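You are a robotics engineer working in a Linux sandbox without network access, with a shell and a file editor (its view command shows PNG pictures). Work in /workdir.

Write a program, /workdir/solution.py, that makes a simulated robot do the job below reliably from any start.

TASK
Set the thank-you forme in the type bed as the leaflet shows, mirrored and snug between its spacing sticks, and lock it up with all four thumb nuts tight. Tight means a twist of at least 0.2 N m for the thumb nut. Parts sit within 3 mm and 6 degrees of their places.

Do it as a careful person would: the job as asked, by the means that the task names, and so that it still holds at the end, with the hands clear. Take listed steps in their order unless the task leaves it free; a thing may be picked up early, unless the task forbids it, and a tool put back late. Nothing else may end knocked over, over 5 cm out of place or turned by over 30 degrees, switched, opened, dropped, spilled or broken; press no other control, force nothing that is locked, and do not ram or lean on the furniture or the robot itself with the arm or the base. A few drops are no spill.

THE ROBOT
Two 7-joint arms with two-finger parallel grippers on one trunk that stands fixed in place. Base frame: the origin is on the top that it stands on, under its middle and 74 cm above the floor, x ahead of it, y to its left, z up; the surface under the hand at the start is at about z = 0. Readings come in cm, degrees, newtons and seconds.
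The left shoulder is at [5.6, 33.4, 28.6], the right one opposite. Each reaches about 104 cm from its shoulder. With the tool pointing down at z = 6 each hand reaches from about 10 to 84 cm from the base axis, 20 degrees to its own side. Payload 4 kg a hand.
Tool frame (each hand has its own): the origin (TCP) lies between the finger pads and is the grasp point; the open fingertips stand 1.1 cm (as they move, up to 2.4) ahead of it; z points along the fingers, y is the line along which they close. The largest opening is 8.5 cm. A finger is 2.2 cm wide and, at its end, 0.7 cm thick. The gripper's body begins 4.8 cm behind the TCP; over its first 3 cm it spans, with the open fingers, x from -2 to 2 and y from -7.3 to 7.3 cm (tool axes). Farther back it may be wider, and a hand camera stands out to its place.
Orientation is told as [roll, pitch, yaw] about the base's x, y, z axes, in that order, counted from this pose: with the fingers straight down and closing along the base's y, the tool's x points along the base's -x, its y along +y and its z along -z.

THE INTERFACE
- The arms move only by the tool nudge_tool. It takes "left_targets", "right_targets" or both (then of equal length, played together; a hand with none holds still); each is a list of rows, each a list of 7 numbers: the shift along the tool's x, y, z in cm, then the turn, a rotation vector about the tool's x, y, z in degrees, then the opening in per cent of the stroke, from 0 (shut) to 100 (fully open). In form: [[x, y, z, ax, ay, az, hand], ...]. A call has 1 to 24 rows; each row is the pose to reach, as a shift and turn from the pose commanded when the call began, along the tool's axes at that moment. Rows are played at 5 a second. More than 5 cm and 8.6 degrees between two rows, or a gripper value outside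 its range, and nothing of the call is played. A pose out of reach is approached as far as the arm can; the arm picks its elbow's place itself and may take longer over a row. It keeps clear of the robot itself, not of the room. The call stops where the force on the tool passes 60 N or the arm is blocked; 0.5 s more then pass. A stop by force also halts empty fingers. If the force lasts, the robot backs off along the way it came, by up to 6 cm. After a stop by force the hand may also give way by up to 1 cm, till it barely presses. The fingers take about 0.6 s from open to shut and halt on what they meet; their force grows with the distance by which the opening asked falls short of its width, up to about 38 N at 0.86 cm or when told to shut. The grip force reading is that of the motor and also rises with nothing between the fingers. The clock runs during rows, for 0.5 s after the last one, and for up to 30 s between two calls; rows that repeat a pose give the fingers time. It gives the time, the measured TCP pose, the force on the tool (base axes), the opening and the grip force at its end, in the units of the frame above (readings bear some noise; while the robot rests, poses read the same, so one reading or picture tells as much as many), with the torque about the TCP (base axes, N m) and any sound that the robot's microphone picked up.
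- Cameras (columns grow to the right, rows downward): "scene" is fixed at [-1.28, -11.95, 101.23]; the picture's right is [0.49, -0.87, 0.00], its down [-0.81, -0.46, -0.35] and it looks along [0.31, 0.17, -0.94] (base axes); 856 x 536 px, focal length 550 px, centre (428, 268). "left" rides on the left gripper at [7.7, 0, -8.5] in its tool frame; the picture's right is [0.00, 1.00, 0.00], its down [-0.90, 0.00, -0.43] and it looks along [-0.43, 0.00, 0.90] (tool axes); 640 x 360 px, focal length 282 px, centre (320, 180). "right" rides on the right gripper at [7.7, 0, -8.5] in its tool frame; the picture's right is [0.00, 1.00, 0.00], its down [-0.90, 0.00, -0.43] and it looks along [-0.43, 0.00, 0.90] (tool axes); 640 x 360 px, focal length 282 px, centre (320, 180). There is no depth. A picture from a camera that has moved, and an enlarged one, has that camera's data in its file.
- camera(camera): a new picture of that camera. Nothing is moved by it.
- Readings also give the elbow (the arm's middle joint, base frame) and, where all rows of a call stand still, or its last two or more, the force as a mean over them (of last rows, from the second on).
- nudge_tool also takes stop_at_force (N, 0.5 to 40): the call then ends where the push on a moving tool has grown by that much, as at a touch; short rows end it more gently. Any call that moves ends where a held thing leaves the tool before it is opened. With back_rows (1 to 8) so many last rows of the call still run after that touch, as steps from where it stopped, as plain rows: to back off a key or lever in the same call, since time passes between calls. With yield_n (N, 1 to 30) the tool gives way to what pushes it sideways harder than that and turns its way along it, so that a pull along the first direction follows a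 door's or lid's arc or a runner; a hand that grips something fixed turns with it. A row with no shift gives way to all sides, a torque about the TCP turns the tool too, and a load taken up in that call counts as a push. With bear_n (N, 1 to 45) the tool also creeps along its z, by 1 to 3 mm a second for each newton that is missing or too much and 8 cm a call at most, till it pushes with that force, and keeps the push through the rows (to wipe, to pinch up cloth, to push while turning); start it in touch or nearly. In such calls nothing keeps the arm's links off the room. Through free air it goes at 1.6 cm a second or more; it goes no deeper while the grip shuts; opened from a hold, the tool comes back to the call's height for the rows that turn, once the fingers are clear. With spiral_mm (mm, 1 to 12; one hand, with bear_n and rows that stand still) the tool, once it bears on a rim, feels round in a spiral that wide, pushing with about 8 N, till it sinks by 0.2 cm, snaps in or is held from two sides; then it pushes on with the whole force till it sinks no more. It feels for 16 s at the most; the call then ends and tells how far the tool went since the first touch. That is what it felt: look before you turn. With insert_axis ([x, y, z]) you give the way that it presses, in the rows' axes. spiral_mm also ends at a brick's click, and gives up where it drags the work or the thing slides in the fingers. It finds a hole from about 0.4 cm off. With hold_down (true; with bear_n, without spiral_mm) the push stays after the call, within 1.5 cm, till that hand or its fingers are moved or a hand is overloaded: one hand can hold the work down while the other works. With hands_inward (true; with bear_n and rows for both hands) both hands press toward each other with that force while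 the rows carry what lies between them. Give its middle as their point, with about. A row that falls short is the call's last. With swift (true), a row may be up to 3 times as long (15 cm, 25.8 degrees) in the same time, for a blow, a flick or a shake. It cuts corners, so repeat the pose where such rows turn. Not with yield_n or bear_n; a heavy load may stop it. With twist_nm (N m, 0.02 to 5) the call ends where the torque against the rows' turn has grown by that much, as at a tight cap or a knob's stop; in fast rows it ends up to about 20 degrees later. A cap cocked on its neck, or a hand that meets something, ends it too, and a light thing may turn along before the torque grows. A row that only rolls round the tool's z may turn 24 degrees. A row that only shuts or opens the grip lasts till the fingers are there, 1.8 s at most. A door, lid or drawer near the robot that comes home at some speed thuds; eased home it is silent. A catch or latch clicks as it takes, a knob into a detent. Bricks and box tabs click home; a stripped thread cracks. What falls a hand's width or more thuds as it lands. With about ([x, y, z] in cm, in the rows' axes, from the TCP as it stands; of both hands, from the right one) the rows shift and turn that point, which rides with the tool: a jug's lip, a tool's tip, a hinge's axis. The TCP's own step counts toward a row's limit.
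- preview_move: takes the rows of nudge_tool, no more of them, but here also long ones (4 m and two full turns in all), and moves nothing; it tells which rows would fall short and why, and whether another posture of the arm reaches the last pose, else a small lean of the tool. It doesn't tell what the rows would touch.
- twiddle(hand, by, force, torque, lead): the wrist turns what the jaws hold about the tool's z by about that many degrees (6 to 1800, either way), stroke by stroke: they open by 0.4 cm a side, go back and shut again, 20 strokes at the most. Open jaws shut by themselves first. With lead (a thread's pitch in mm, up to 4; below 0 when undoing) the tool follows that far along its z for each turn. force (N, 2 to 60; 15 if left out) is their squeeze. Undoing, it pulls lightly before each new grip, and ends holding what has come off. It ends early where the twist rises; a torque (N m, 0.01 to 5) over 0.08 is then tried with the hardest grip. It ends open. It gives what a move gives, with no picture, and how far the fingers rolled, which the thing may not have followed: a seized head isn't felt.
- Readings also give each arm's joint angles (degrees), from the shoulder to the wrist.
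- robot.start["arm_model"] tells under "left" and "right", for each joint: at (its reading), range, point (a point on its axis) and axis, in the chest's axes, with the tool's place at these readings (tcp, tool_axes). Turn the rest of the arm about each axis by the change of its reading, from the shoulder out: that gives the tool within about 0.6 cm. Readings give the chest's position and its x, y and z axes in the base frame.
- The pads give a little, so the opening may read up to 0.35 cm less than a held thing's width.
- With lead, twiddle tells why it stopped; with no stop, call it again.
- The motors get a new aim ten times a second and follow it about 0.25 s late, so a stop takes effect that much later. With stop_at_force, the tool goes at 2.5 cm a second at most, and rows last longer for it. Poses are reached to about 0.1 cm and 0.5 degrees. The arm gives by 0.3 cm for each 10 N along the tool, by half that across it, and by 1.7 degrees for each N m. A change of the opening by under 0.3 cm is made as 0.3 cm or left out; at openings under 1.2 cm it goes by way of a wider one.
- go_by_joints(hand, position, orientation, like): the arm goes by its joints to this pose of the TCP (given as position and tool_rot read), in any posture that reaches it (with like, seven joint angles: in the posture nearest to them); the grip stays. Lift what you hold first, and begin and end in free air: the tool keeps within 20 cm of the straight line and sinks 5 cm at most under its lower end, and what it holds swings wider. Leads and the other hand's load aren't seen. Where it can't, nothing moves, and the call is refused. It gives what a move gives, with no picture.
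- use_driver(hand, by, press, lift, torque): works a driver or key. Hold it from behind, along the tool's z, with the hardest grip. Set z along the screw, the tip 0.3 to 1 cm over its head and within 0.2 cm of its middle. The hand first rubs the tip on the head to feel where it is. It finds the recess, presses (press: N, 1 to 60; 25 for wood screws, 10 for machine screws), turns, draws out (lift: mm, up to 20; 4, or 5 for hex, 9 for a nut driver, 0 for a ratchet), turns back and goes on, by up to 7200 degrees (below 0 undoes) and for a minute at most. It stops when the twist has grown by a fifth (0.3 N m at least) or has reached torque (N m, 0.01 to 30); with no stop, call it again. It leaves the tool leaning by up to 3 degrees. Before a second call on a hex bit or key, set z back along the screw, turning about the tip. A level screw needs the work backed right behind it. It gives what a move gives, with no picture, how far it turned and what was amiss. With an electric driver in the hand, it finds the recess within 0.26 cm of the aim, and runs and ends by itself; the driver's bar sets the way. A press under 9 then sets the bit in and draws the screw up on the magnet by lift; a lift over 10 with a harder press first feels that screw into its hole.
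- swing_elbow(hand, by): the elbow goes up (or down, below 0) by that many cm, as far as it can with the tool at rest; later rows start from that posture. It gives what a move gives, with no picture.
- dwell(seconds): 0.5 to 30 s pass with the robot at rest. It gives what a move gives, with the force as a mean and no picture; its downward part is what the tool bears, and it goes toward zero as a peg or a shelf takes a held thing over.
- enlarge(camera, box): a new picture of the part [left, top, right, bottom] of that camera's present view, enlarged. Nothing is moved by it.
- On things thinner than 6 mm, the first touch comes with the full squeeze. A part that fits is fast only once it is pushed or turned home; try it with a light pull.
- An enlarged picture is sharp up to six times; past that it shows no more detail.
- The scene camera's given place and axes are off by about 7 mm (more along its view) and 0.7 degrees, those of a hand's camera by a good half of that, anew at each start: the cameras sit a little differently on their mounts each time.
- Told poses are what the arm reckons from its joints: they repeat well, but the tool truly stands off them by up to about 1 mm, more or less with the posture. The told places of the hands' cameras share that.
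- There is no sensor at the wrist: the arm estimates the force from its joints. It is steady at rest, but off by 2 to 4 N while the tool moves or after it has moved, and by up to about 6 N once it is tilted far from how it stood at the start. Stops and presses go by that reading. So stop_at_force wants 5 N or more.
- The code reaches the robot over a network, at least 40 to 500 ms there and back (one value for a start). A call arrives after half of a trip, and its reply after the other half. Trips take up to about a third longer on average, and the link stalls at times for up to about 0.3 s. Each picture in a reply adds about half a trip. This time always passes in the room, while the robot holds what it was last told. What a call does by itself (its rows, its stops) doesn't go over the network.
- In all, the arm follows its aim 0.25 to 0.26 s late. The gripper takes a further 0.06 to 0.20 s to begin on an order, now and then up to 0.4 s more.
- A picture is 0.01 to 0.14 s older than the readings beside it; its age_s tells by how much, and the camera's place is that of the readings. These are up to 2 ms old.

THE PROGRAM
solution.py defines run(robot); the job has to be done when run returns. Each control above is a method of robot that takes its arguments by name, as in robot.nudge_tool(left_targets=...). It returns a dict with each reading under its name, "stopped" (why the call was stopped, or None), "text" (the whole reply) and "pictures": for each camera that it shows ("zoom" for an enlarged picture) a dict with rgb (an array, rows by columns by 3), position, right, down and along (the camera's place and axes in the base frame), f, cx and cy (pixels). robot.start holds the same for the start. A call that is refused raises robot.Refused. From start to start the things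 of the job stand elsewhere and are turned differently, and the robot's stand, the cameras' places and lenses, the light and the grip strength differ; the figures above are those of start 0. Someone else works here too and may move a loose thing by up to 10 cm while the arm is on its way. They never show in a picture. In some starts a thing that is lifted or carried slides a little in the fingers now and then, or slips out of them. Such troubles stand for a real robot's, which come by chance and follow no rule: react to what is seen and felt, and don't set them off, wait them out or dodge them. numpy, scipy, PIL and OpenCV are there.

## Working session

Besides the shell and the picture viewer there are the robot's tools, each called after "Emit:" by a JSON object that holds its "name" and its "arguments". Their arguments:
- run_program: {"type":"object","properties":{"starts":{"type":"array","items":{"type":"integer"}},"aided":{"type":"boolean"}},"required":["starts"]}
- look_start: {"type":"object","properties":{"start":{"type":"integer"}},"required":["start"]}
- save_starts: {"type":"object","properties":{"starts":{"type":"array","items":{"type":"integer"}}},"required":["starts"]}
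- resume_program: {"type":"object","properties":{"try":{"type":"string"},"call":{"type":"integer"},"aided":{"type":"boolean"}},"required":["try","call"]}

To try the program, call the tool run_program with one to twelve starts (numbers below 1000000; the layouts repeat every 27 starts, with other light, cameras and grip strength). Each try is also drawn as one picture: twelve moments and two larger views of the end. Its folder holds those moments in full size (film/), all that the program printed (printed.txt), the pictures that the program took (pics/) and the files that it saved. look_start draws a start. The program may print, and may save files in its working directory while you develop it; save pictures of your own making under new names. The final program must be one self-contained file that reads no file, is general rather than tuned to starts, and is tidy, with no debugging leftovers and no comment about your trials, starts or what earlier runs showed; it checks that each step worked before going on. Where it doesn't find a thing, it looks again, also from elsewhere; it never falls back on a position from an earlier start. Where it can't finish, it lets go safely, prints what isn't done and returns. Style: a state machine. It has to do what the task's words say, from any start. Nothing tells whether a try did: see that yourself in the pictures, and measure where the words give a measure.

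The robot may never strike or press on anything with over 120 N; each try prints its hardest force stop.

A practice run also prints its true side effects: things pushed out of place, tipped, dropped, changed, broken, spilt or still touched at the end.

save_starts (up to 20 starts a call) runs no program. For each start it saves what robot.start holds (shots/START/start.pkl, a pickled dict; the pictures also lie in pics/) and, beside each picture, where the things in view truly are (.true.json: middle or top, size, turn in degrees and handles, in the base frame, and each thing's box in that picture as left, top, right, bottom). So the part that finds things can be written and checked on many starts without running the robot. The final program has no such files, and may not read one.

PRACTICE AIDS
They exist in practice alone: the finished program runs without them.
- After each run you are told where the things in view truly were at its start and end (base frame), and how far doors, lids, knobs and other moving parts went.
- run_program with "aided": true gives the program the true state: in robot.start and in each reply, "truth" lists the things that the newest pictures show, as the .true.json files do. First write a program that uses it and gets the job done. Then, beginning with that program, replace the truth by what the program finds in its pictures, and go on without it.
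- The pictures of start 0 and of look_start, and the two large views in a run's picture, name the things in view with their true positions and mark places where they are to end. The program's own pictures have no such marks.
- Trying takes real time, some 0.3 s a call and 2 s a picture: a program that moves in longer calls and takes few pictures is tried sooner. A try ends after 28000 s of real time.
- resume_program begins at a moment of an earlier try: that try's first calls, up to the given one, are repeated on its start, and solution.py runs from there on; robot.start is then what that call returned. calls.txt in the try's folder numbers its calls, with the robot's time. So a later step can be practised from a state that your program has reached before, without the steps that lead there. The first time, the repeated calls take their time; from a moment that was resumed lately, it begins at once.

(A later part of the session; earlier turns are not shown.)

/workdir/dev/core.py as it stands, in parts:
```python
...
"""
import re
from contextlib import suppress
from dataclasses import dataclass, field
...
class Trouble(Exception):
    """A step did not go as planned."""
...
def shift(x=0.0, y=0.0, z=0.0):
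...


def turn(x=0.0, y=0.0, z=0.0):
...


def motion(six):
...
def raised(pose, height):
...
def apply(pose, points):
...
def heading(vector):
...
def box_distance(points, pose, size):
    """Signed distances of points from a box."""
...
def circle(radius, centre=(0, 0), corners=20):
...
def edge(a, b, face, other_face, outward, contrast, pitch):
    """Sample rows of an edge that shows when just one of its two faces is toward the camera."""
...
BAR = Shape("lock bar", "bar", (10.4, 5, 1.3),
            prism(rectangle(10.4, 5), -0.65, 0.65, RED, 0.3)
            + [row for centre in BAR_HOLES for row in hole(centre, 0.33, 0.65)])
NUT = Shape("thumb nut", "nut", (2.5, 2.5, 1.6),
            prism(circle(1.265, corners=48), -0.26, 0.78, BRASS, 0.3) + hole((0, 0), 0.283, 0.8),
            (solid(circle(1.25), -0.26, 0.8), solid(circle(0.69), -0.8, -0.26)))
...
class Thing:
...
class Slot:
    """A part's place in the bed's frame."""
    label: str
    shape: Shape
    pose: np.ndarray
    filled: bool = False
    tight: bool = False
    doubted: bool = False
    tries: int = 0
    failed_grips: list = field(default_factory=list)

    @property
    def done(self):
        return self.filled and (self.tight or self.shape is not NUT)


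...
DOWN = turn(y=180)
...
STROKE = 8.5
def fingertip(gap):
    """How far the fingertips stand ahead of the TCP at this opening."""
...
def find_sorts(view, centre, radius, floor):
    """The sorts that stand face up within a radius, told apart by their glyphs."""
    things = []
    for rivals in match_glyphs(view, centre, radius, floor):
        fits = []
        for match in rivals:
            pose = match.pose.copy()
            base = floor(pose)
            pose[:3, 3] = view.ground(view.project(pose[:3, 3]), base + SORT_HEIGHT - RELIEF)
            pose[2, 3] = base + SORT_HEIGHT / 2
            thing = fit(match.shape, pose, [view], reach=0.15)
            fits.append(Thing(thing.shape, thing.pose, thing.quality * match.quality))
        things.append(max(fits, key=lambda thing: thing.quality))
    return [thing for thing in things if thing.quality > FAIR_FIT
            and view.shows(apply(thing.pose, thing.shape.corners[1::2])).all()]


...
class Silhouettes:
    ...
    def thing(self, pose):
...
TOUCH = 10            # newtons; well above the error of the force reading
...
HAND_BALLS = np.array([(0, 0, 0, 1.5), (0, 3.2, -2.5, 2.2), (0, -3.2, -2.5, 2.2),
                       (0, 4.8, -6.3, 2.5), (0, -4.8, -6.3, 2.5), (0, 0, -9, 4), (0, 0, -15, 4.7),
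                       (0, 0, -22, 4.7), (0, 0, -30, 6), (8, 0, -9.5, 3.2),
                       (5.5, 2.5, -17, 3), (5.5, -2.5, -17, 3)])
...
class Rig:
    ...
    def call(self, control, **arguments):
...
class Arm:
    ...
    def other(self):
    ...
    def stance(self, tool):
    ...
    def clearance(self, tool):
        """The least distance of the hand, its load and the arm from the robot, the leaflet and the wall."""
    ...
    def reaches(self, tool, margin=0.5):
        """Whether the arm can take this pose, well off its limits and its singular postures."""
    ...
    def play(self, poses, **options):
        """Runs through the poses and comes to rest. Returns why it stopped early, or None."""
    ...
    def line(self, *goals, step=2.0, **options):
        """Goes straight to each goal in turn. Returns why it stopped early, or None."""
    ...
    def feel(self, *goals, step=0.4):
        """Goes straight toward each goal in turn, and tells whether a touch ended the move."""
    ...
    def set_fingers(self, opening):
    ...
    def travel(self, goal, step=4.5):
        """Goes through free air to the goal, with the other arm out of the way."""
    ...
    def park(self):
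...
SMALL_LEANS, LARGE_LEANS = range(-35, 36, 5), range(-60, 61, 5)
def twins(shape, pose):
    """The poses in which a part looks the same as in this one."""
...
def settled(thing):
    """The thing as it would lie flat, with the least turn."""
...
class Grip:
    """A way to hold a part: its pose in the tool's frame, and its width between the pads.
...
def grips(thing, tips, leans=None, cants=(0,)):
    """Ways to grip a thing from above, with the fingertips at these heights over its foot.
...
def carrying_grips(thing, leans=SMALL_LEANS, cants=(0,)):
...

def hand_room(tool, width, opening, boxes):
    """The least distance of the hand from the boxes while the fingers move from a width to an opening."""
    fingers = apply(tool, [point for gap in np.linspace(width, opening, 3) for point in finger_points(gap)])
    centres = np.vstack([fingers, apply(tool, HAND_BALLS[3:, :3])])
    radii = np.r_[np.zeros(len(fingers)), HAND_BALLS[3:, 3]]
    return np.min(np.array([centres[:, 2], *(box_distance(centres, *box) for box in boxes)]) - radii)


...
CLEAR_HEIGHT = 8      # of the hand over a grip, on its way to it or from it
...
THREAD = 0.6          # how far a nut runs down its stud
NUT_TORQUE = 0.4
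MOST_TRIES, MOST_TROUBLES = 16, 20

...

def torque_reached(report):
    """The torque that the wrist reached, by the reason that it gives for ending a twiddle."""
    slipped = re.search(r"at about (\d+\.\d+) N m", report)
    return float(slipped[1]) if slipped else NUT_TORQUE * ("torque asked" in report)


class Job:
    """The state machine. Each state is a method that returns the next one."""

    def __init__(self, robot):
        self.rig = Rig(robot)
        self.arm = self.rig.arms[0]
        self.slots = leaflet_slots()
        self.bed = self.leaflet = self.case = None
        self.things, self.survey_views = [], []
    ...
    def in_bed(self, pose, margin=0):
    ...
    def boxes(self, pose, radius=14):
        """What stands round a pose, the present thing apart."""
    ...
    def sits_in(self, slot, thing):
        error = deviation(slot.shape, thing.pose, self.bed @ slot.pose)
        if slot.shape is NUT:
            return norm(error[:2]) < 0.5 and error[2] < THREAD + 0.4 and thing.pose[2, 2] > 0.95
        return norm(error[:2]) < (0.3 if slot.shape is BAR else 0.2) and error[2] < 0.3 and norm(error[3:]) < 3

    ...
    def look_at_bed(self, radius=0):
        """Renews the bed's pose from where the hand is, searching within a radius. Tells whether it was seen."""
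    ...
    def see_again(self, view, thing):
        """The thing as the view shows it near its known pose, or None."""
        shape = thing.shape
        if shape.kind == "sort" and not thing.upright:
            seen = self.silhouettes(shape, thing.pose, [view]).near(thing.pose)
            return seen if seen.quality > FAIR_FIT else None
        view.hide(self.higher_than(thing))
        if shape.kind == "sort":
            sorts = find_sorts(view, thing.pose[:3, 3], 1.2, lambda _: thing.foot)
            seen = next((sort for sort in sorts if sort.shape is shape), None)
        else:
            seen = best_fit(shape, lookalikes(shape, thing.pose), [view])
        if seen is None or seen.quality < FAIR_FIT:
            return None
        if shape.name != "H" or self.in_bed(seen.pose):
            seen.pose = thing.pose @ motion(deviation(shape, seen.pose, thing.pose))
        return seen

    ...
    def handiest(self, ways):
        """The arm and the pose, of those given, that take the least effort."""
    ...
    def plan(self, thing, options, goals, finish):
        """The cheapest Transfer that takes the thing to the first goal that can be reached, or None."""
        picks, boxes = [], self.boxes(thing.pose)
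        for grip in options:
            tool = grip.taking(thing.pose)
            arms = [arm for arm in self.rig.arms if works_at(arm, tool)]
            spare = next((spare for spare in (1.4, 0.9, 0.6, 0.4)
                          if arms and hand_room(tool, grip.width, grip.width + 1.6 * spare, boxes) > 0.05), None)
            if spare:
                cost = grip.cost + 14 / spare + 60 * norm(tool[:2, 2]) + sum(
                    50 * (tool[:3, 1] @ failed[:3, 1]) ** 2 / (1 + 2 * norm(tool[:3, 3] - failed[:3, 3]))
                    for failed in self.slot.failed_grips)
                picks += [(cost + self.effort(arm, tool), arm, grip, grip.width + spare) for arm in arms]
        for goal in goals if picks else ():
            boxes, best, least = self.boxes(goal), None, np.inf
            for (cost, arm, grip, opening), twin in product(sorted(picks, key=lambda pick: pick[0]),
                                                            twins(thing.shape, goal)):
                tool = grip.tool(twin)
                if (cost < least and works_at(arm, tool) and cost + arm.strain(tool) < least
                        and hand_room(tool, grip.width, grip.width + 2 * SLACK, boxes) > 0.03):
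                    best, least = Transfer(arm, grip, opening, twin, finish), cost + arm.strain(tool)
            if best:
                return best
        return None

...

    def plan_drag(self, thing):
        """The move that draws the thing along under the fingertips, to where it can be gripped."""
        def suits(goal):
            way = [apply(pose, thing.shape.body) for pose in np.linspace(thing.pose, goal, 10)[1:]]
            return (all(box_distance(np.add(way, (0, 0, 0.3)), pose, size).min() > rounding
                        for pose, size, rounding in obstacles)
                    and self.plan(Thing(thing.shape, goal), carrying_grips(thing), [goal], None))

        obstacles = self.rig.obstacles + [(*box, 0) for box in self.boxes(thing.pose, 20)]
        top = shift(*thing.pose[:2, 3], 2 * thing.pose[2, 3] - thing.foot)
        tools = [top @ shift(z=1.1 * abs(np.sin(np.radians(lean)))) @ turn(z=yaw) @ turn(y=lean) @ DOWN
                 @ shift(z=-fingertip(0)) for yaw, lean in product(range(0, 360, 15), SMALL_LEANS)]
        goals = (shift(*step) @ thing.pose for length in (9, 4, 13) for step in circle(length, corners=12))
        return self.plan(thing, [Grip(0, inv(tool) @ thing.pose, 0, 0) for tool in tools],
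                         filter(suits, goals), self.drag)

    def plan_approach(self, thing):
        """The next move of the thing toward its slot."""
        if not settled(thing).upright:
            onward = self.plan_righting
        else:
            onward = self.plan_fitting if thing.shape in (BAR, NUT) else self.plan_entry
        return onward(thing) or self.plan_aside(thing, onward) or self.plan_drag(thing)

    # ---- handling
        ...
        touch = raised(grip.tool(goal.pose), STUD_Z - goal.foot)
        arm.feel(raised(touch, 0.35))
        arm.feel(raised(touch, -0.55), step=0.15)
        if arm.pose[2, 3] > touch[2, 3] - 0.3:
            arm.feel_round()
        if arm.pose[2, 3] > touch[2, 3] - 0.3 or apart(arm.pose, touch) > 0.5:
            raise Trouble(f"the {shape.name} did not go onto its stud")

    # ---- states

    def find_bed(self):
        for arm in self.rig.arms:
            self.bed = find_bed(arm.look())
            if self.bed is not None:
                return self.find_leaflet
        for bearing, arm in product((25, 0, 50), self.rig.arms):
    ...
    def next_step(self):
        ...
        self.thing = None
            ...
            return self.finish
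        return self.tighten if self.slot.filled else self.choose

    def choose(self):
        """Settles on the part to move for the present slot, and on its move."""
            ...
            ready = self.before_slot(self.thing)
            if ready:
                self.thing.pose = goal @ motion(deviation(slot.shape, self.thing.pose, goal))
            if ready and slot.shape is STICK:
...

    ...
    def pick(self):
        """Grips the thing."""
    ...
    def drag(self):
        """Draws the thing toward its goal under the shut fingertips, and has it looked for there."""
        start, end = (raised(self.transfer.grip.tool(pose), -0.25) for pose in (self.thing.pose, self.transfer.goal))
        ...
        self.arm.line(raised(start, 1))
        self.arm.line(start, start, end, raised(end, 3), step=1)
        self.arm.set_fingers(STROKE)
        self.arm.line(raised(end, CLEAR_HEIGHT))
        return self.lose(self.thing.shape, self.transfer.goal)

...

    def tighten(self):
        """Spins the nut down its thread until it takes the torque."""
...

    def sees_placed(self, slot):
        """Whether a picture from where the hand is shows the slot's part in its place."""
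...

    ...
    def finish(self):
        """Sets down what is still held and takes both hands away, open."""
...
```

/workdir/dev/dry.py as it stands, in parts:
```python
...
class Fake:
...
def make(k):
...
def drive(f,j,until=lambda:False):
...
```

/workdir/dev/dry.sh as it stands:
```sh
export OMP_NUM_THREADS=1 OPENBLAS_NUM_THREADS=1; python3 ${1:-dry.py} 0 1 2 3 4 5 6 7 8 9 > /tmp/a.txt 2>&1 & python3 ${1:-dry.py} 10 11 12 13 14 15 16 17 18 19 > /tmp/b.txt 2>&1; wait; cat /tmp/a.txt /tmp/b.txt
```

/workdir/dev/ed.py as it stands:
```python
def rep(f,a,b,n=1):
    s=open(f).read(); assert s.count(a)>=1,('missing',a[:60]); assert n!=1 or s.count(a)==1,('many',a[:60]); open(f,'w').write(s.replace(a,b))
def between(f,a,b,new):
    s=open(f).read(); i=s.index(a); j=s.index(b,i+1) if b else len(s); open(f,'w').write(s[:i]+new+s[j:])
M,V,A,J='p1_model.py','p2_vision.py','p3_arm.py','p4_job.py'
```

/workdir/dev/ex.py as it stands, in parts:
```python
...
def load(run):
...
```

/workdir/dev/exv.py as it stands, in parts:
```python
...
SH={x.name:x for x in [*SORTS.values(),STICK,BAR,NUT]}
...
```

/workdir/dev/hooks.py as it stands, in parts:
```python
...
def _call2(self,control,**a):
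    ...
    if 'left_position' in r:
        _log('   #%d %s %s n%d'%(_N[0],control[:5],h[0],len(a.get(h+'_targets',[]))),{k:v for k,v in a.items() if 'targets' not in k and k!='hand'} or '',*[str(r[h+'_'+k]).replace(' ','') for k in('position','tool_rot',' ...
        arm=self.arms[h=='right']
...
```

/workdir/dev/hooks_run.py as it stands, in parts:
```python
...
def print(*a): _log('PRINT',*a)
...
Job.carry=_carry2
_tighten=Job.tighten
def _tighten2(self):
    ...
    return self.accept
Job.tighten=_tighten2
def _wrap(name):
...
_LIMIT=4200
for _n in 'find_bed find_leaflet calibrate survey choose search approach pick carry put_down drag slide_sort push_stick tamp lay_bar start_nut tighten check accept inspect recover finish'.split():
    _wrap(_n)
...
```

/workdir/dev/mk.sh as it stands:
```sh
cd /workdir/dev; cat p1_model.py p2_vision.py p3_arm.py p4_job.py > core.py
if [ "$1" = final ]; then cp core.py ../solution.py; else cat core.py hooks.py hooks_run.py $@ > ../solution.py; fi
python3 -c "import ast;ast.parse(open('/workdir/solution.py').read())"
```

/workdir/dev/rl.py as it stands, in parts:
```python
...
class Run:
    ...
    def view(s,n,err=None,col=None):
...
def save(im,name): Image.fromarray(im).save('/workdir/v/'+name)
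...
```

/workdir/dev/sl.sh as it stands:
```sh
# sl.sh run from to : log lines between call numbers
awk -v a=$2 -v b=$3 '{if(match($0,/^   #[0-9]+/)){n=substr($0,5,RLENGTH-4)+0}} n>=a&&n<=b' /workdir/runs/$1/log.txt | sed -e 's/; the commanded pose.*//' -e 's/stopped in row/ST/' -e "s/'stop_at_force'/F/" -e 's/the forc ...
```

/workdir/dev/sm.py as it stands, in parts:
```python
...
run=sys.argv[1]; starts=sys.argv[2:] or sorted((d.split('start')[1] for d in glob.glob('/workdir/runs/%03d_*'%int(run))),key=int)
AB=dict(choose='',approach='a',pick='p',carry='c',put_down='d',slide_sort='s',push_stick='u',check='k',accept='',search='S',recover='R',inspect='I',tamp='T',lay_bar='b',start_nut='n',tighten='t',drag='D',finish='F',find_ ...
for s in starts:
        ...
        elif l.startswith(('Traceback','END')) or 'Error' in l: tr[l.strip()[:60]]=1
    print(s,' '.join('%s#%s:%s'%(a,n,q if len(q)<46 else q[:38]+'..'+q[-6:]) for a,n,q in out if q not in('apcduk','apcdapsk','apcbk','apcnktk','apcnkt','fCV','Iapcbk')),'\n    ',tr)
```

```bash
cd /workdir/dev; for d in ../runs/014_start*; do echo $(basename $d) $(grep -hE "(thing|seen) H " $d/log.txt | sed -E 's/.* q([0-9.]+) .* y(-?[0-9]+) tilt.*/\2/' | tr '\n' ' '); done; cat rl.py; ls -t t1*.py | head -3; cat t13.py | head -40
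```

```text
014_start1 0 -0 -0 -0 0
014_start10 0 -180 0 0 0
014_start12 -0 0 -0
014_start13 0 0 0
014_start14 -0 -0 -1
014_start15 -0 -0 -0
014_start16 0 -180 -180 180
014_start17 -1 -1 -0 -0
014_start18 -1 -1 -0 -0
014_start19 -0 -0 -0
014_start2 0 0 1
014_start7 0 0 -180 0 0 1 2 1 -171 -0 0
import glob,json,pickle,numpy as np,cv2,os
from PIL import Image
from core import *
from mont import mont
class Run:
    def __init__(s,n,st='*'):
        s.dir=glob.glob('/workdir/runs/%03d_start%s'%(n,st))[0]
        s.meta=pickle.load(open(s.dir+'/views.pkl','rb'))
        fs=sorted((f for f in glob.glob(s.dir+'/pics/*.png') if '/000_' not in f and 'scene' not in f),key=lambda f:int(os.path.basename(f).split('_')[0]))
        s.f={m['n']:f for m,f in zip(s.meta,fs)}; s.m={m['n']:m for m in s.meta}
    def view(s,n,err=None,col=None):
        m=s.m[n]; p=json.load(open(s.f[n][:-4]+'.json')); p['rgb']=np.array(Image.open(s.f[n]).convert('RGB'))
        c=m['col'] if col is None else col
        return View(p,m['gap'],m['err'] if err is None else err,c)
def draw(view,items,scale=1,img=None):
    im=cv2.resize(view.rgb.astype(np.uint8) if img is None else img,None,fx=scale,fy=scale,interpolation=cv2.INTER_CUBIC)
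    for shape,pose,*c in items:
        local=inv(view.pose)@pose
        points, along, face, other_face, outward, contrast = shape.edges.transpose(1, 0, 2)
        sight = inv(local)[:3, 3] - points
        shown = ((sight * face).sum(1) > 0) != ((sight * other_face).sum(1) > 0)
        for u,v in (view.pixels(apply(local,points[shown]))+0.5)*scale-0.5:
            if 0<=u<im.shape[1] and 0<=v<im.shape[0]: im[int(round(v))%im.shape[0],int(round(u))%im.shape[1]]=c[0] if c else (0,255,0)
    return im
def save(im,name): Image.fromarray(im).save('/workdir/v/'+name)
def marks(view,shape,pose,reach,scale=4,margin=25):
    local=inv(view.pose)@pose
    pts,found,normal,real,_=find_edges(shape,view,local,reach)
    px=view.pixels(apply(local,pts)); lo=np.maximum(px.min(0)-margin,0).astype(int); hi=(px.max(0)+margin).astype(int)
    im=cv2.resize(view.rgb[lo[1]:hi[1],lo[0]:hi[0]].astype(np.uint8),None,fx=scale,fy=scale,interpolation=cv2.INTER_CUBIC)
    P=lambda p:tuple(np.round((p-lo+.5)*scale-.5).astype(int).tolist())
    for p,f,ok in zip(px,found,real):
        cv2.circle(im,P(p),1,(0,255,0),-1); cv2.circle(im,P(f),2,(0,255,255) if ok else (255,0,255),1)
    return im
t13.py
t12.py
t11.py
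from exv import *
import core,sys,time,re
H=SORTS['H']; bar=np.abs(H.edges[:,0,1])<0.3; bar&=(np.abs(H.edges[:,0,0])<0.22)
print(bar.sum(),len(bar))
H2=Shape('H','sort',H.size,np.vstack([H.edges]+[H.edges[bar]]*6))
for run,sts in [(13,range(12)),(14,[12,13,14,15,16,17,18,19,1,2,7,10])]:
  for st in sts:
    R=Run(run,st); log=open(R.dir+'/log.txt').read(); out=[]
    for m in list(re.finditer(r'#(\d+) look[^\n]*\n seen H \((\S+) (\S+) (\S+) y(\S+)',log))[:4]:
        n=int(m[1]); p=shift(*[float(m[k]) for k in(2,3,4)])@turn(z=float(m[5])); z=R.view(n)
        u=[u for u in R.m[n]['truth'] if u['name']=='letter h type'][0]
        if abs(wrap(float(m[5])-u['yaw']-180))>90: p=p@turn(z=180)
        d=lambda S:1000*(fit(S,p,[z],reach=.15).quality-fit(S,p@turn(z=180),[z],reach=.15).quality)
        out.append('%d/%d'%(d(H),d(H2)))
    print(st,*out,end=' | ')
```

```bash
cd /workdir/dev; sh mk.sh; timeout 500 python3 t13.py; cat exv.py
```

```text
12 368
0 9/45 6/40 | 1 7/40 12/61 | 2 10/47 9/44 12/64 | 3 14/81 12/54 | 4 10/53 0/25 | 5 6/44 12/61 | 6 9/49 1/7 | 7 12/73 9/41 | 8 9/45 3/17 | 9 14/61 8/39 13/87 | 10 7/32 11/62 | 11 9/44 12/60 | 12 13/73 7/43 | 13 9/45 10/25 | 14 13/70 -2/16 | 15 15/45 5/57 | 16 10/48 9/44 -2/-19 | 17 0/1 6/27 | 18 8/37 6/33 | 19 7/43 3/17 | 1 12/70 14/23 | 2 3/19 12/66 | 7 -7/-7 0/0 0/0 11/48 | 10 0/2 11/43 10/53 13/69 | from rl import *
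from ex import load
SH={x.name:x for x in [*SORTS.values(),STICK,BAR,NUT]}
_R={}
def views(e):
    R=_R.setdefault((e['run'],e['start']),None) or Run(e['run'],e['start']); _R[e['run'],e['start']]=R
    return [R.view(n) for n in e['views']]
def tile(v,sh,pose,size=200,mask=True):
    px=v.project(apply(pose,sh.corners)); c=px.mean(0); h=max(np.ptp(px,axis=0).max()*0.62,20)
    Mx=np.array([[size/2/h,0,-(c[0]-h)*size/2/h],[0,size/2/h,-(c[1]-h)*size/2/h]])
    W=lambda a:cv2.warpAffine(a,Mx,(size,size))
    im=W(v.rgb.astype(np.uint8)); p=W(v.paint(np.zeros_like(v.clear),[Thing(sh,pose)])*255)>127
    ed=cv2.morphologyEx(p.astype(np.uint8),cv2.MORPH_GRADIENT,np.ones((2,2)))>0
    if not mask: im[ed]=(255,0,255); return im
    m=np.dstack([W(v.mask(sh.kind)*170+v.clear*50)]*3); m[ed]=(255,0,255)
    return np.vstack([im,m])
def sheet(es,name,size=170):
    T=[tile(v,SH[e['shape']],e['result'],size) for e in es for v in views(e)]
    while len(T)%9: T.append(T[0]*0)
    save(np.vstack([np.hstack(T[i:i+9]) for i in range(0,len(T),9)]),name)
if __name__=='__main__':
    E=load(13); f=lambda s,n,k=0:[e for e in E if e['start']==s and e['shape'].endswith(n) and e['how']=='anywhere'][k]
    sheet([f(1,'ick'),f(2,'ick'),f(10,'ick'),f(0,'nut'),f(4,'nut'),f(8,'nut',3),f(6,'nut'),f(7,'bar',3),f(11,'bar',1)],'a.png')
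```

```bash
cd /workdir/dev; cat > e5.py <<'EOF'
from ed import *
# H orientation
rep(V,'''            fits.append(Thing(thing.shape, thing.pose, thing.quality * match.quality))
''','''            thing.quality *= max(rival.quality for rival in rivals if rival.shape is match.shape)
            fits.append(thing)
''')
rep(J,'''        if shape.name != "H" or self.in_bed(seen.pose):
            seen.pose''','''        # An H all but looks the same turned round; the first close looks settle which way it lies.
        if shape.name != "H" or self.in_bed(seen.pose) or self.slot.tries > 2:
            seen.pose''')
rep(J,'''            if ready:
                self.thing.pose''','''            if ready or slot.shape.name == "O":
                self.thing.pose''')
rep(J,"(0.3 if slot.shape is BAR else 0.2)","(0.3 if slot.shape is BAR else 0.22)")
# drag of a tilted thing
between(J,"    def plan_drag(self","    def plan_approach",'''    def plan_drag(self, thing):
        """The move that draws the thing along under the fingertips, to where it can be gripped."""
        def suits(goal):
            way = np.array([apply(pose, thing.shape.body) for pose in np.linspace(thing.pose, goal, 10)[1:]])
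            return (abs(goal[2, 3] - thing.pose[2, 3]) < 0.5
                    and all(box_distance(way + (0, 0, 0.3), pose, size).min() > rounding
                            for pose, size, rounding in obstacles)
                    and (not thing.upright
                         or self.plan(Thing(thing.shape, goal), carrying_grips(thing), [goal], None)))

        obstacles = self.rig.obstacles + [(*box, 0) for box in self.boxes(thing.pose, 20)]
        flat = settled(thing)
        slope = thing.pose @ inv(flat.pose)
        top = slope @ shift(*flat.pose[:2, 3], 2 * flat.pose[2, 3] - flat.foot)
        tools = [top @ shift(z=1.1 * abs(np.sin(np.radians(lean)))) @ turn(z=yaw) @ turn(y=lean) @ DOWN
                 @ shift(z=-fingertip(0)) for yaw, lean in product(range(0, 360, 15), SMALL_LEANS)]
        steps = [apply(turn(z=heading(slope[:, 2]) + yaw), (length, 0, 0))
                 for length, yaw in product((9, 4, 13), range(0, 360, 30))]
        return self.plan(thing, [Grip(0, inv(tool) @ thing.pose, 0, 0) for tool in tools],
                         filter(suits, (slope @ shift(*step) @ flat.pose for step in steps)), self.drag)

''')
# tightening
rep(J,'''NUT_TORQUE = 0.4
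''','''SEATED, TIGHT = 0.25, 0.35    # torques on a nut in N m, above what is asked by more than the reading's noise
LAST_PULL = 66        # over two facets of a nut's rim, so that even a slipping grip gives all that it can
''')
between(J,"def torque_reached","class Job",'')
rep(M,"import re\n","")
between(J,"    def tighten(self","    def sees_placed",'''    def spin_down(self):
        """Spins the nut down its thread until it is seated on the bar."""
        tool = self.reach_round_nut()
        arm = self.arm
        for _ in range(5):
            report = self.rig.call("twiddle", hand=arm.name, by=1800, lead=1, torque=SEATED)["stopped"] or ""
            arm.opening = arm.gap
            if report:
                break
            arm.feel(shift(*tool[:3, 3]) @ turn(z=heading(-arm.pose[:, 0])) @ DOWN)
        self.slot.seated = "torque asked" in report
        self.leave_nut()
        return self.tighten

    def tighten(self):
        """Gives the nut a last, slow pull with the hardest grip."""
        tool = self.reach_round_nut()
        arm = self.arm
        arm.set_fingers(0)
        try:
            if arm.holding:
                stopped = arm.play([tool @ turn(z=angle + 3) for angle in range(0, LAST_PULL, 3)], twist_nm=TIGHT)
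                self.slot.tight = "torque grew" in stopped if stopped else self.slot.seated
        finally:
            arm.set_fingers(NUT.size[0] + 1)
        self.leave_nut()
        return self.check

''')
rep(J,'''    # ---- states
''','''    def reach_round_nut(self):
        """Lowers the open fingers round the nut on its stud, with room to turn it. Returns the tool's pose."""
        loose = Thing(NUT, raised(self.bed @ self.slot.pose, THREAD))
        ways = product(self.rig.arms, [grip.tool(loose.pose) for grip in grips(loose, [0.3])])
        arm, tool = self.handiest((arm, tool) for arm, tool in ways if arm.reaches(tool @ turn(z=LAST_PULL)))
        self.arm, arm.opening = arm, NUT.size[0] + 1
        arm.travel(raised(tool, CLEAR_HEIGHT))
        place = inv(self.bed) @ tool
        self.look_at_bed()
        tool = self.bed @ place
        if arm.line(raised(tool, 2)) or arm.feel(tool):
            raise Trouble("the fingers met something on their way down")
        return tool

    def leave_nut(self):
        self.arm.line(raised(self.arm.pose, 2.5))
        self.arm.opening = STROKE
        self.arm.line(raised(self.arm.pose, CLEAR_HEIGHT - 2.5))

    # ---- states
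''')
rep(J,"return self.tighten if self.slot.filled else self.choose","return self.spin_down if self.slot.filled else self.choose")
rep(M,'''    tight: bool = False
''','''    seated: bool = False
    tight: bool = False
''')
rep('hooks_run.py','''_tighten=Job.tighten''','''_tighten=Job.spin_down''')
rep('hooks_run.py','''Job.tighten=_tighten2''','''Job.spin_down=_tighten2''')
rep('hooks_run.py',"start_nut tighten","start_nut spin_down tighten")
rep('sm.py',"tighten='t'","spin_down='w',tighten='t'")
rep('sm.py',"'apcnktk','apcnkt'","'apcnktk','apcnkt','apcnkwtk','apcnkw'")
rep('hooks.py',"for k in('position','tool_rot','wrist_force','finger_gap')]","for k in('position','tool_rot','wrist_force','finger_gap',*(('moment','gripper_force') if _STATE[0]=='tighten' else ()))]")
EOF
python3 e5.py && sh mk.sh && cat > t14.py <<'EOF'
from dry import *
S=pickle.load(open('../runs/014_start2/snap.pkl','rb'))
for n,s in S.items():
    if n<740 or n>900 or s['state']!='choose': continue
    f,j=make(2); A=np.array
    j.bed=A(s['bed'])
    for x,v in zip(j.slots,s['slots']): x.filled,x.tight,x.doubted=v
    j.slot=j.slots[s['slot']]; j.things=[Thing(SH[n_],A(p)) for n_,p in s['things']]
    for a in j.rig.arms: a.park()
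    t0=time.time(); r=j.choose(); b=[t for t in j.things if t.shape is BAR]
    print(n,r.__name__,'%.0fs'%(time.time()-t0),between(j.bed,j.thing.pose).round(1) if j.thing else None,j.transfer and (j.transfer.finish.__name__,between(j.bed,j.transfer.goal).round(1),j.transfer.grip.tool(j.thing.pose)[:3,2].round(2)))
EOF
python3 t14.py
```

```text
(no output)
```

```bash
cd /workdir/dev; python3 -c "
import pickle
S=pickle.load(open('../runs/014_start2/snap.pkl','rb'))
print([(n,s['state'],len(s['things'])) for n,s in S.items() if n>730][:12])"; grep -E "examined|thing lock" ../runs/014_start2/log.txt | tail -6 | cut -c1-200
```

```text
[(739, 'search', 6), (751, 'search', 6), (761, 'search', 6), (771, 'search', 6), (781, 'search', 6), (791, 'search', 6), (801, 'search', 6), (812, 'search', 6), (824, 'search', 6), (834, 'search', 6), (845, 'search', 6), (855, 'search', 6)]
 examined ('lock bar (36.45 24.14 2.89 y-135.2 t34.3) q0.91 ~lock ba d(-0.05 -0.06 -0.01) y180 tilt35', array([ 0.  , -0.56,  0.83]))
  thing lock bar (36.45 24.14 2.89 y-135.2 t34.3) q0.91 ~lock ba d(-0.05 -0.06 -0.01) y180 tilt35
 examined ('lock bar (36.46 24.15 2.86 y44.8 t34.4) q0.96 ~lock ba d(-0.04 -0.05 -0.04) y-0 tilt35', array([-0.  ,  0.57,  0.82]))
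  thing lock bar (36.46 24.15 2.86 y44.8 t34.4) q0.96 ~lock ba d(-0.04 -0.05 -0.04) y-0 tilt35
 examined ('lock bar (36.47 24.14 2.87 y44.9 t34.5) q0.91 ~lock ba d(-0.03 -0.06 -0.03) y-0 tilt35', array([-0.  ,  0.57,  0.82]))
  thing lock bar (36.47 24.14 2.87 y44.9 t34.5) q0.91 ~lock ba d(-0.03 -0.06 -0.03) y-0 tilt35
```

```bash
cd /workdir/dev; cat > t14.py <<'EOF'
from dry import *
S=pickle.load(open('../runs/014_start2/snap.pkl','rb')); s=S[751]
for yaw in (44.8,-135.2):
    f,j=make(2); A=np.array
    j.bed=A(s['bed'])
    for x,v in zip(j.slots,s['slots']): x.filled,x.tight,x.doubted=v
    j.slot=j.slots[s['slot']]; j.things=[Thing(SH[n_],A(p)) for n_,p in s['things']]
    j.things.append(Thing(BAR,shift(36.46,24.15,2.87)@turn(z=44.8)@turn(x=34.4)@turn(z=yaw-44.8)))
    for a in j.rig.arms: a.park()
    t0=time.time(); r=j.choose()
    print(r.__name__,'%.0fs'%(time.time()-t0),between(j.bed,j.thing.pose).round(1) if j.thing else None,j.transfer and (j.transfer.finish.__name__,between(j.bed,j.transfer.goal).round(1),j.transfer.grip.tool(j.thing.pose)[:3,2].round(2)))
EOF
python3 t14.py; python3 -c "
from exv import *
R=Run(14,2); ns=[n for n in R.m if 741<=n<=751]; print(ns)
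save(np.vstack([np.hstack([cv2.resize(R.view(n).rgb.astype(np.uint8),(560,315)) for n in ns[k:k+2]]) for k in (1,3)]),'a.png')"
```

```text
search 22s [ 6.5 13.   2.9 34.4 -0.1 -0.2] None
search 18s [ 6.500e+00  1.300e+01  2.900e+00 -1.000e-01 -5.320e+01  1.718e+02] None
[741, 743, 745, 747, 751]
```

View /workdir/v/a.png

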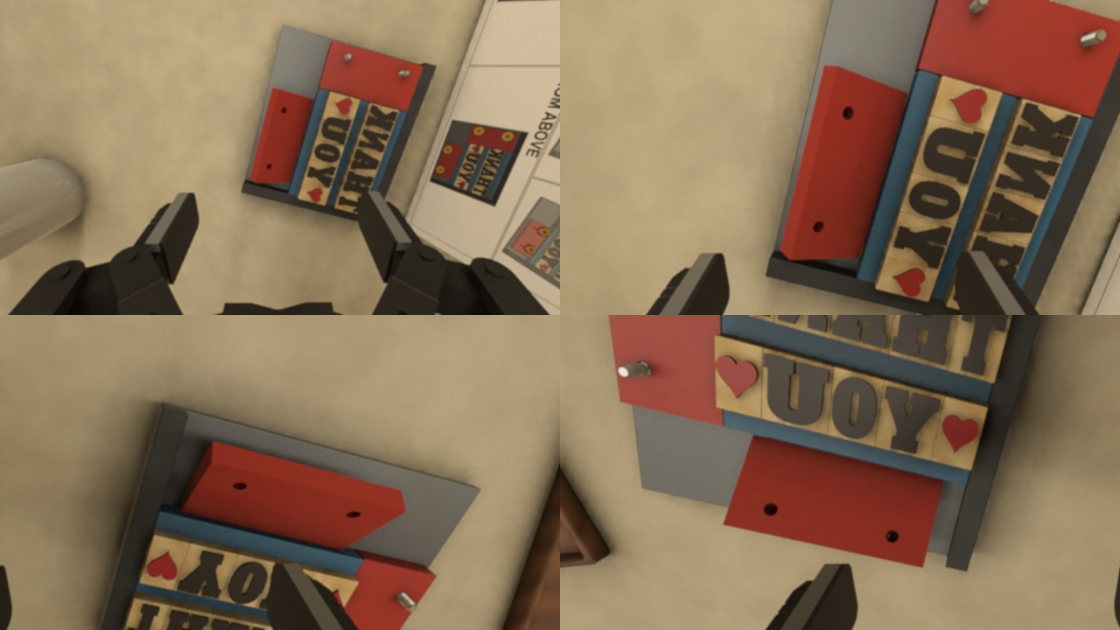

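```bash
cd /workdir/dev; cat > e6.py <<'EOF'
from ed import *
between(J,"    def plan_drag(self","    def plan_approach",'''    def plan_drag(self, thing):
        """The move that draws the thing along under the fingertips, to where it can be gripped."""
        def suits(goal):
            way = [apply(pose, thing.shape.body) for pose in np.linspace(thing.pose, goal, 10)[1:]]
            return (all(box_distance(np.add(way, (0, 0, 0.3)), pose, size).min() > rounding
                        for pose, size, rounding in obstacles)
                    and self.plan(Thing(thing.shape, goal), carrying_grips(thing), [goal], None))

        obstacles = self.rig.obstacles + [(*box, 0) for box in self.boxes(thing.pose, 20)]
        goals = (shift(*step) @ thing.pose for length in (9, 4, 13) for step in circle(length, corners=12))
        return self.plan(thing, touches(thing), filter(suits, goals), self.drag)

    def plan_levelling(self, thing):
        """The move that presses down the high side of a thing that hangs aslant, as a bar cocked on its studs."""
        rise = 2 * (settled(thing).foot - thing.foot)
        return self.plan(thing, touches(thing), [raised(thing.pose, -rise)], self.drag) if rise > 0.3 else None

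''')
rep(J,"or self.plan_drag(thing)\n","or self.plan_drag(thing) or self.plan_levelling(thing)\n")
rep(J,'''def hand_room(''','''def touches(thing):
    """Ways to set the shut fingertips on the middle of a thing's highest face or edge."""
    points = apply(thing.pose, thing.shape.body)
    top = shift(*points[points[:, 2] > points[:, 2].max() - 0.2].mean(axis=0))
    tools = [top @ shift(z=1.1 * abs(np.sin(np.radians(lean)))) @ turn(z=yaw) @ turn(y=lean) @ DOWN
             @ shift(z=-fingertip(0)) for yaw, lean in product(range(0, 360, 15), SMALL_LEANS)]
    return [Grip(0, inv(tool) @ thing.pose, 0, 0) for tool in tools]


def hand_room(''')
rep(J,'''            for (cost, arm, grip, opening), twin in product(sorted(picks, key=lambda pick: pick[0]),
                                                            twins(thing.shape, goal)):
''','''            alike = [goal] if finish == self.drag else twins(thing.shape, goal)
            for (cost, arm, grip, opening), twin in product(sorted(picks, key=lambda pick: pick[0]), alike):
''')
rep(J,'''        self.arm.line(start, start, end, raised(end, 3), step=1)
        self.arm.set_fingers(STROKE)
        self.arm.line(raised(end, CLEAR_HEIGHT))
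''','''        self.arm.line(start, start, end, step=1, stop_at_force=3 * TOUCH)
        self.arm.line(raised(self.arm.pose, 3))
        self.arm.set_fingers(STROKE)
        self.arm.line(raised(self.arm.pose, CLEAR_HEIGHT - 3))
''')
rep(J,'"""Draws the thing toward its goal under','"""Moves the thing toward its goal under')
EOF
python3 e6.py && sh mk.sh && python3 t14.py
cat > mkres.py <<'EOF'
# usage: mkres.py 014_start2 751 -> x_res.py
import sys,pickle
open('x_res.py','w').write('\n_RESUME=%r\n'%pickle.load(open('/workdir/runs/%s/snap.pkl'%sys.argv[1],'rb'))[int(sys.argv[2])])
EOF
python3 mkres.py 014_start2 739; sh mk.sh x_res.py; sed -n '738,742p' ../runs/014_start2/calls.txt | cut -c1-150; grep -c np.float x_res.py
```

```text
approach 19s [ 6.5 13.   2.9 34.4 -0.1 -0.2] ('drag', array([ 6.5, 13. ,  0.3, 34.4, -0.1, -0.2]), array([-0., -0., -1.]))
approach 21s [ 6.500e+00  1.300e+01  2.900e+00 -1.000e-01 -5.320e+01  1.718e+02] ('drag', array([ 6.500e+00,  1.300e+01,  3.000e-01, -1.000e-01, -5.320e+01,
        1.718e+02]), array([-0., -0., -1.]))
738 1443.0 s nudge_tool
739 1445.0 s nudge_tool
740 1447.1 s nudge_tool
741 1447.4 s enlarge
742 1450.3 s nudge_tool
0
```

Emit:
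{"name": "resume_program", "arguments": {"try": "014_start2", "call": 739, "aided": true}}

```text
start 2: the program ran to its end; ended at 2581 s after 232 calls; force stops 0; side effects: none; picture: runs/018_start2/film.png
truly, at the start (base frame, cm): spacing stick middle [22.4, 24.1, 0.7], turned -103.0 degrees; letter t type middle [55.5, 46.0, 1.7], turned -114.0 degrees; letter h type middle [66.7, 54.2, 1.7], turned 66.0 degrees; letter a type middle [46.7, 43.4, 1.7], turned -111.0 degrees; letter n type middle [51.5, 54.4, 1.7], turned -114.0 degrees; letter k type middle [59.5, 37.7, 1.7], turned 64.0 degrees; spacing stick middle [15.1, 8.3, 0.7], turned -145.0 degrees; heart ornament middle [60.3, 57.0, 1.7], turned -118.0 degrees; letter y type middle [64.3, 48.7, 1.7], turned -114.0 degrees; letter o type middle [49.1, 48.9, 1.7], turned -112.0 degrees; letter u type middle [53.1, 40.6, 1.7], turned 66.0 degrees; heart ornament middle [53.9, 59.8, 1.7], turned 70.0 degrees; spacing stick middle [22.0, 8.4, 0.7], turned -137.0 degrees; lock bar middle [30.4, 4.9, 0.7], turned 121.0 degrees; lock bar middle [4.2, -9.5, 0.7], turned -131.0 degrees; thumb nut middle [1.6, 11.4, 0.8], turned -121.0 degrees
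truly, at the end (base frame, cm): spacing stick middle [45.2, 15.4, 1.7], turned -135.0 degrees; letter t type middle [39.8, 13.3, 2.2], turned -135.0 degrees; letter h type middle [41.6, 15.1, 2.2], turned -135.0 degrees; letter a type middle [43.6, 17.0, 2.2], turned -135.0 degrees; letter n type middle [45.4, 18.9, 2.2], turned -135.0 degrees; letter k type middle [47.2, 20.7, 2.2], turned -135.0 degrees; spacing stick middle [38.7, 21.9, 1.7], turned -135.0 degrees; heart ornament middle [44.1, 24.1, 2.2], turned -135.0 degrees; letter y type middle [38.3, 18.3, 2.2], turned -135.0 degrees; letter o type middle [40.2, 20.2, 2.2], turned -135.0 degrees; letter u type middle [42.2, 22.2, 2.2], turned -135.0 degrees; heart ornament middle [36.5, 16.5, 2.2], turned -135.0 degrees; spacing stick middle [42.0, 18.7, 1.7], turned -135.0 degrees; lock bar middle [48.4, 25.2, 1.7], turned 135.0 degrees; lock bar middle [36.4, 24.2, 1.7], turned -135.0 degrees; thumb nut middle [37.8, 27.4, 3.1], turned -85.0 degrees
```

```bash
cd /workdir/dev; python3 sm.py 18; grep -E "STATE (drag|tighten|spin)|twidd|twist_nm|PRINT|END" ../runs/018_start2/log.txt | sed -e 's/; the commanded pose.*//' -e "s/{'by': 1800, 'lead': 1, //" | cut -c1-260; awk '/STATE drag/{f=1} /STATE search/{f=0} f' ../runs/018_start2/log.txt | cut -c1-200
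```

```text
2 foot#7:SaDS nut1#38:Iapcnkwtk nut3#129:apcdapcnkwtk nut4#179:apcnkwtkIF! 
     {'The forme is set and locked up.': 1, 'END real 2624': 1}
STATE drag foot lock bar #21 real 1048
STATE spin_down thumb nut 1 #69 real 1148
   #74 twidd l n0 'torque': 0.25} [51.49,23.75,5.39] [0.1,-0.1,-45.2] [0.4,-1.3,-0.4] 3.75 q [-55 101  56 169] t1683  {'fingers rolled': 930.0, 'strokes': 6}
   #76 twidd l n0 'torque': 0.25} [51.42,23.79,5.47] [0.5,0.6,-45.4] [-1.3,-3.7,0.1] 3.75 q [-55 100  56 168] t1756  {'fingers rolled': 900.0, 'strokes': 6}
   #78 twidd l n0 'torque': 0.25} [51.45,23.8,5.48] [0.3,0.0,37.5] [-0.3,-0.3,0.7] 3.75 q [-36 101  46 100] t1797 the twist at the wrist rose to the torque asked for {'fingers rolled': 322.0, 'strokes': 4}
STATE tighten thumb nut 1 #80 real 1478
   #86 nudge l n24 {'twist_nm': 0.35} [51.45,23.9,5.63] [0.0,-0.1,99.4] [1.7,-1.9,1.5] 2.45 [0.38,-0.01,-0.11] 43.8 q [-22 101  41  50] t1812 stopped in row 3 (left hand): the torque grew by the amount asked
STATE spin_down thumb nut 2 #107 real 1526
   #112 twidd l n0 'torque': 0.25} [46.91,28.3,5.39] [0.3,-0.7,-44.8] [-1.1,-1.3,-1.6] 3.75 q [-57 112  51 166] t1919  {'fingers rolled': 930.0, 'strokes': 6}
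   #114 twidd l n0 'torque': 0.25} [46.86,28.3,5.23] [1.0,0.1,-44.9] [-0.3,-1.6,-1.5] 3.75 q [-56 112  51 166] t1993  {'fingers rolled': 900.0, 'strokes': 6}
   #116 twidd l n0 'torque': 0.25} [46.93,28.31,5.54] [0.4,0.0,31.5] [1.1,-2.1,0.7] 3.75 q [-39 111  42 104] t2034 the twist at the wrist rose to the torque asked for {'fingers rolled': 322.0, 'strokes': 4}
STATE tighten thumb nut 2 #118 real 1857
   #124 nudge l n24 {'twist_nm': 0.35} [46.9,28.33,5.62] [-0.1,-0.1,83.9] [-0.8,-2.0,0.0] 2.48 [0.24,-0.47,-0.02] 44.5 q [-28 112  37  62] t2051 stopped in row 8 (left hand): the torque grew by the amount asked
STATE spin_down thumb nut 3 #157 real 1924
   #162 twidd r n0 'torque': 0.25} [37.83,27.33,5.48] [-0.5,-0.6,74.9] [0.4,-0.6,0.9] 3.81 q [  22   45   72 -158] t2183  {'fingers rolled': 900.0, 'strokes': 6}
   #164 twidd r n0 'torque': 0.25} [37.83,27.36,5.34] [-0.2,-0.7,74.4] [0.6,-1.6,0.6] 3.81 q [  22   44   72 -159] t2256  {'fingers rolled': 900.0, 'strokes': 6}
   #166 twidd r n0 'torque': 0.25} [37.84,27.33,5.52] [-0.4,-0.8,-123.0] [0.5,-1.6,0.5] 3.75 q [-7 40 74 -8] t2307 the twist at the wrist rose to the torque asked for {'fingers rolled': 373.0, 'strokes': 5}
STATE tighten thumb nut 3 #168 real 2221
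   #174 nudge r n24 {'twist_nm': 0.35} [37.82,27.33,5.64] [-0.2,0.1,-161.9] [0.9,-0.1,1.4] 2.48 [-0.19,0.0,-0.21] 43.8 q [  0  43  72 -44] t2322 stopped in row 10 (right hand): the torque grew by the amount asked
STATE spin_down thumb nut 4 #195 real 2271
   #200 twidd r n0 'torque': 0.25} [33.34,22.87,5.57] [0.7,-0.2,64.3] [0.2,-0.6,2.5] 3.81 q [  29   65   64 -163] t2427  {'fingers rolled': 910.0, 'strokes': 6}
   #202 twidd r n0 'torque': 0.25} [33.35,22.82,5.43] [0.7,-0.6,64.2] [-0.8,-1.2,1.1] 3.75 q [  29   66   63 -162] t2501  {'fingers rolled': 900.0, 'strokes': 6}
   #204 twidd r n0 'torque': 0.25} [33.39,22.8,5.66] [0.4,-0.1,127.4] [0.1,-0.4,1.8] 3.75 q [  15   64   62 -108] t2542 the twist at the wrist rose to the torque asked for {'fingers rolled': 321.0, 'strokes': 4}
STATE tighten thumb nut 4 #206 real 2592
   #212 nudge r n24 {'twist_nm': 0.35} [33.16,22.89,5.59] [-0.3,-0.3,155.8] [-0.4,1.5,3.8] 2.45 [-0.32,0.04,-0.26] 44.5 q [  9  64  60 -83] t2556 stopped in row 5 (right hand): the torque grew by the amount asked
PRINT The forme is set and locked up.
END real 2624
STATE drag foot lock bar #21 real 1048
   #22 nudge r n3  [35.22,25.3,10.25] [0.2,-0.3,-119.9] [-0.3,-2.0,0.1] 0.0 q [-5 51 72 -6] t1512  
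   #23 nudge r n4  [35.27,25.39,7.97] [-0.2,0.1,-119.9] [1.4,-1.0,0.8] 0.0 q [-5 52 69 -5] t1514  
   #24 nudge r n7 {'stop_at_force': 30} [35.24,25.33,4.72] [0.2,0.0,-119.9] [-0.3,-3.3,6.4] 0.0 q [-5 54 65 -6] t1517  
   #25 nudge r n4  [35.29,25.36,7.41] [0.2,-0.1,-119.9] [1.1,-1.7,-0.1] 0.0 q [-5 52 68 -6] t1518  
   #26 nudge r n3  [35.29,25.36,7.4] [0.2,-0.1,-119.9] [1.1,-1.7,0.0] 8.49 q [-5 52 68 -6] t1520  
   #27 nudge r n5  [35.3,25.37,12.42] [0.2,-0.1,-119.9] [0.7,-0.9,0.0] 8.49 q [-5 49 75 -5] t1522  
```

```bash
cd /workdir/dev; sh mk.sh final; awk 'length>118{print FILENAME": "FNR": "length}' p?_*.py; python3 -m pyflakes core.py 2>&1 | head; python3 - <<'EOF'
import re,ast
s=open('core.py').read()
names=set()
for n in ast.walk(ast.parse(s)):
    if isinstance(n,(ast.FunctionDef,ast.ClassDef)): names.add(n.name)
    if isinstance(n,ast.Name) and isinstance(n.ctx,ast.Store): names.add(n.id)
    if isinstance(n,ast.Attribute) and isinstance(n.ctx,ast.Store): names.add(n.attr)
    if isinstance(n,ast.alias): names.add(n.asname or n.name)
print([n for n in names if len(re.findall(r'\b%s\b'%n,s))<2])
print([s[:m.start()].count('\n') for m in re.finditer(r'\n\n\n\n',s)],[s[:m.start()].count('\n') for m in re.finditer(r'[^\n]\n\n?# -----',s)], len(s.splitlines()))
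EOF
sed -i 's/def twiddle(s,\*\*a): return dict(s.r,stopped=.torque asked.)/&/' dry.py; sh dry.sh 2>&1 | cut -c1-170
```

```text
python3.13: No module named pyflakes
['__post_init__']
[328] [336] 1888
0 [6, 6] rows 3451 minc 1.9@2508 up 0.22@39 t29 park [16.0, -60.0] N:r5 art:r15
1 [6, 6] rows 3202 minc 0.8@2318 up 0.24@27 t32 park [35.0, -33.0] survey [-7. -1.] no camera ca ick:r0(0.6) bar:r13>10 nut:r25>25 nut:r20>20
2 [6, 6] rows 3467 minc 0.7@2509 up 0.17@2 t36 park [35.0, -33.0] bar:r21>20 nut:r20>20
3 [6, 6] rows 3415 minc 0.7@2069 up 0.21@257 t44 park [35.0, -28.0] ick:r5 bar:l25>25 nut:l30>30 nut:l10>10 nut:l15>15
4 [6, 6] rows 3693 minc 0.6@1071 up 0.18@10 t37 park [16.0, -60.0] N:r10 art:l5 art:l25 bar:r20>20 nut:r35>35
5 [6, 6] rows 3397 minc 0.4@492 up 0.22@328 t40 park [35.0, -33.0] bar:l10>10 nut:r5>5
6 [6, 6] rows 3359 minc 1.6@2432 up 0.23@311 t30 park [33.0, -43.0] bar:r0>0 nut:r10>10
7 [6, 6] rows 3310 minc 1.6@1297 up 0.11@2 t38 park [35.0, -33.0] ick:r5 H:l15 ick:r10 Y:l5 art:l5 ick:r10 nut:r5>5
8 [6, 6] rows 3711 minc 0.6@2732 up 0.16@8 t20 park [16.0, -60.0] art:r5 bar:l30>30 DRAG[  9. -15.] bar:l15>15 nut:l5>5
9 [6, 6] rows 2986 minc 1.8@125 up 0.16@4 t15 park [33.0, -43.0] H:l15 art:l5 Y:l5 ick:l5
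10 [6, 6] rows 3133 minc 0.6@2165 up 0.25@324 t25 park [33.0, -43.0] H:l5 art:l5 art:l5 ick:r20 nut:l20>20
11 [6, 6] rows 3051 minc 0.6@2344 up 0.20@334 t25 park [33.0, -43.0] bar:l13>10 nut:l15>15
12 [6, 6] rows 3379 minc -1.3@3160 up 0.15@212 t39 park [31.0, -18.0] survey [-6.  8.] no camera ca ick:r5 bar:r10>10 nut:l15>15 nut:r10>10 nut:r15>15
13 [6, 6] rows 3391 minc 0.7@2108 up 0.21@39 t31 park [16.0, -60.0] art:r5 art:r10 ick:r30 nut:r25>25
14 [6, 6] rows 2975 minc 0.9@2651 up 0.18@284 t23 park [35.0, -33.0] ick:l30
15 [6, 6] rows 3170 minc 0.7@1177 up 0.16@156 t33 park [33.0, -23.0] survey [-9. 10.] no camera ca ick:r15 bar:l15>15 nut:r15>15
16 [6, 6] rows 3199 minc 0.7@2827 up 0.15@3 t33 park [16.0, -60.0] N:l5
17 [6, 6] rows 3626 minc 1.0@3169 up 0.22@14 t31 park [16.0, -60.0] N:r10 ick:r15 nut:l5>5 nut:r35>35
18 [6, 6] rows 3349 minc 1.6@2910 up 0.19@34 t30 park [16.0, -60.0] T:r5 nut:l10>10
19 [6, 6] rows 3247 minc 0.7@3078 up 0.23@16 t22 park [16.0, -60.0] T:r5 N:r5 K:r5 art:r15
```

```bash
cd /workdir/dev; cat > t15.py <<'EOF'
from why import *
for k in range(20):
    f,j=make(k); out=[]
    for a in j.rig.arms: a.park()
    for sl in j.slots[-4:]:
        j.slot=sl; tool=j.reach_round_nut(); arm=j.arm; r=arm.stance(tool)[5]
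        cs=[(arm.clearance(tool@turn(z=a)),a) for a in np.arange(min(0,r+10),r+215,10)]
        c,a=min(cs)
        if c<3:
            t=tool@turn(z=a); centres=apply(t,HAND_BALLS[:,:3])
            g=[(box_distance(centres,p,s)-rr-HAND_BALLS[:,3]).min() for p,s,rr in arm.rig.obstacles+arm.other.rest]
            out.append('%s %s roll%d c%.1f@%d %s'%(sl.label[-1],arm.name[0],r,c,a,['mast','foot','bracket','colL','colR','leaflet','wall','rest'][np.argmin(g)] if min(g)<c+.01 else 'armmast'))
        j.leave_nut()
    print(k,out)
EOF
python3 t15.py
```

```text
0 []
1 []
2 []
3 []
4 []
5 ['1 l roll111 c0.3@150 leaflet']
6 []
7 []
8 []
9 []
10 []
11 []
12 []
13 []
14 []
15 []
16 []
17 []
18 []
19 []
```

```bash
cd /workdir/dev; cat > t16.py <<'EOF'
from why import *
import traceback
o=Fake.nudge_tool
def n(s,**a):
    m=s.minc; h='left' if 'left_targets' in a else 'right'; arm=s.job.rig.arms[h=='right']; P=arm.pose; r=o(s,**a)
    if s.minc<min(m,0.3):
        t=min((P@motion(row) for row in a[h+'_targets']),key=arm.clearance); centres=apply(t,HAND_BALLS[:,:3])
        g=[(box_distance(centres,p,z)-rr-HAND_BALLS[:,3]).min() for p,z,rr in arm.rig.obstacles+arm.other.rest]
        print(h,s.minc,np.round(g,1),t[:3,3].round(1),[f.name for f in traceback.extract_stack()[2:-2]],s.job.slot.label)
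    return r
Fake.nudge_tool=n
f,j=make(int(sys.argv[1]))
for a in j.rig.arms: a.park()
print(drive(f,j))
EOF
python3 t16.py 12
```

```text
right -1.3412074780241525 [20.8 20.6 17.2 35.2 20.1  1.1 15.9 33.6] [ 32.8 -14.3   3.9] ['carry', 'line', 'play'] thumb nut 4
['ick:r5', 'bar:r10>10', 'nut:l15>15', 'nut:r10>10', 'nut:r15>15']
```

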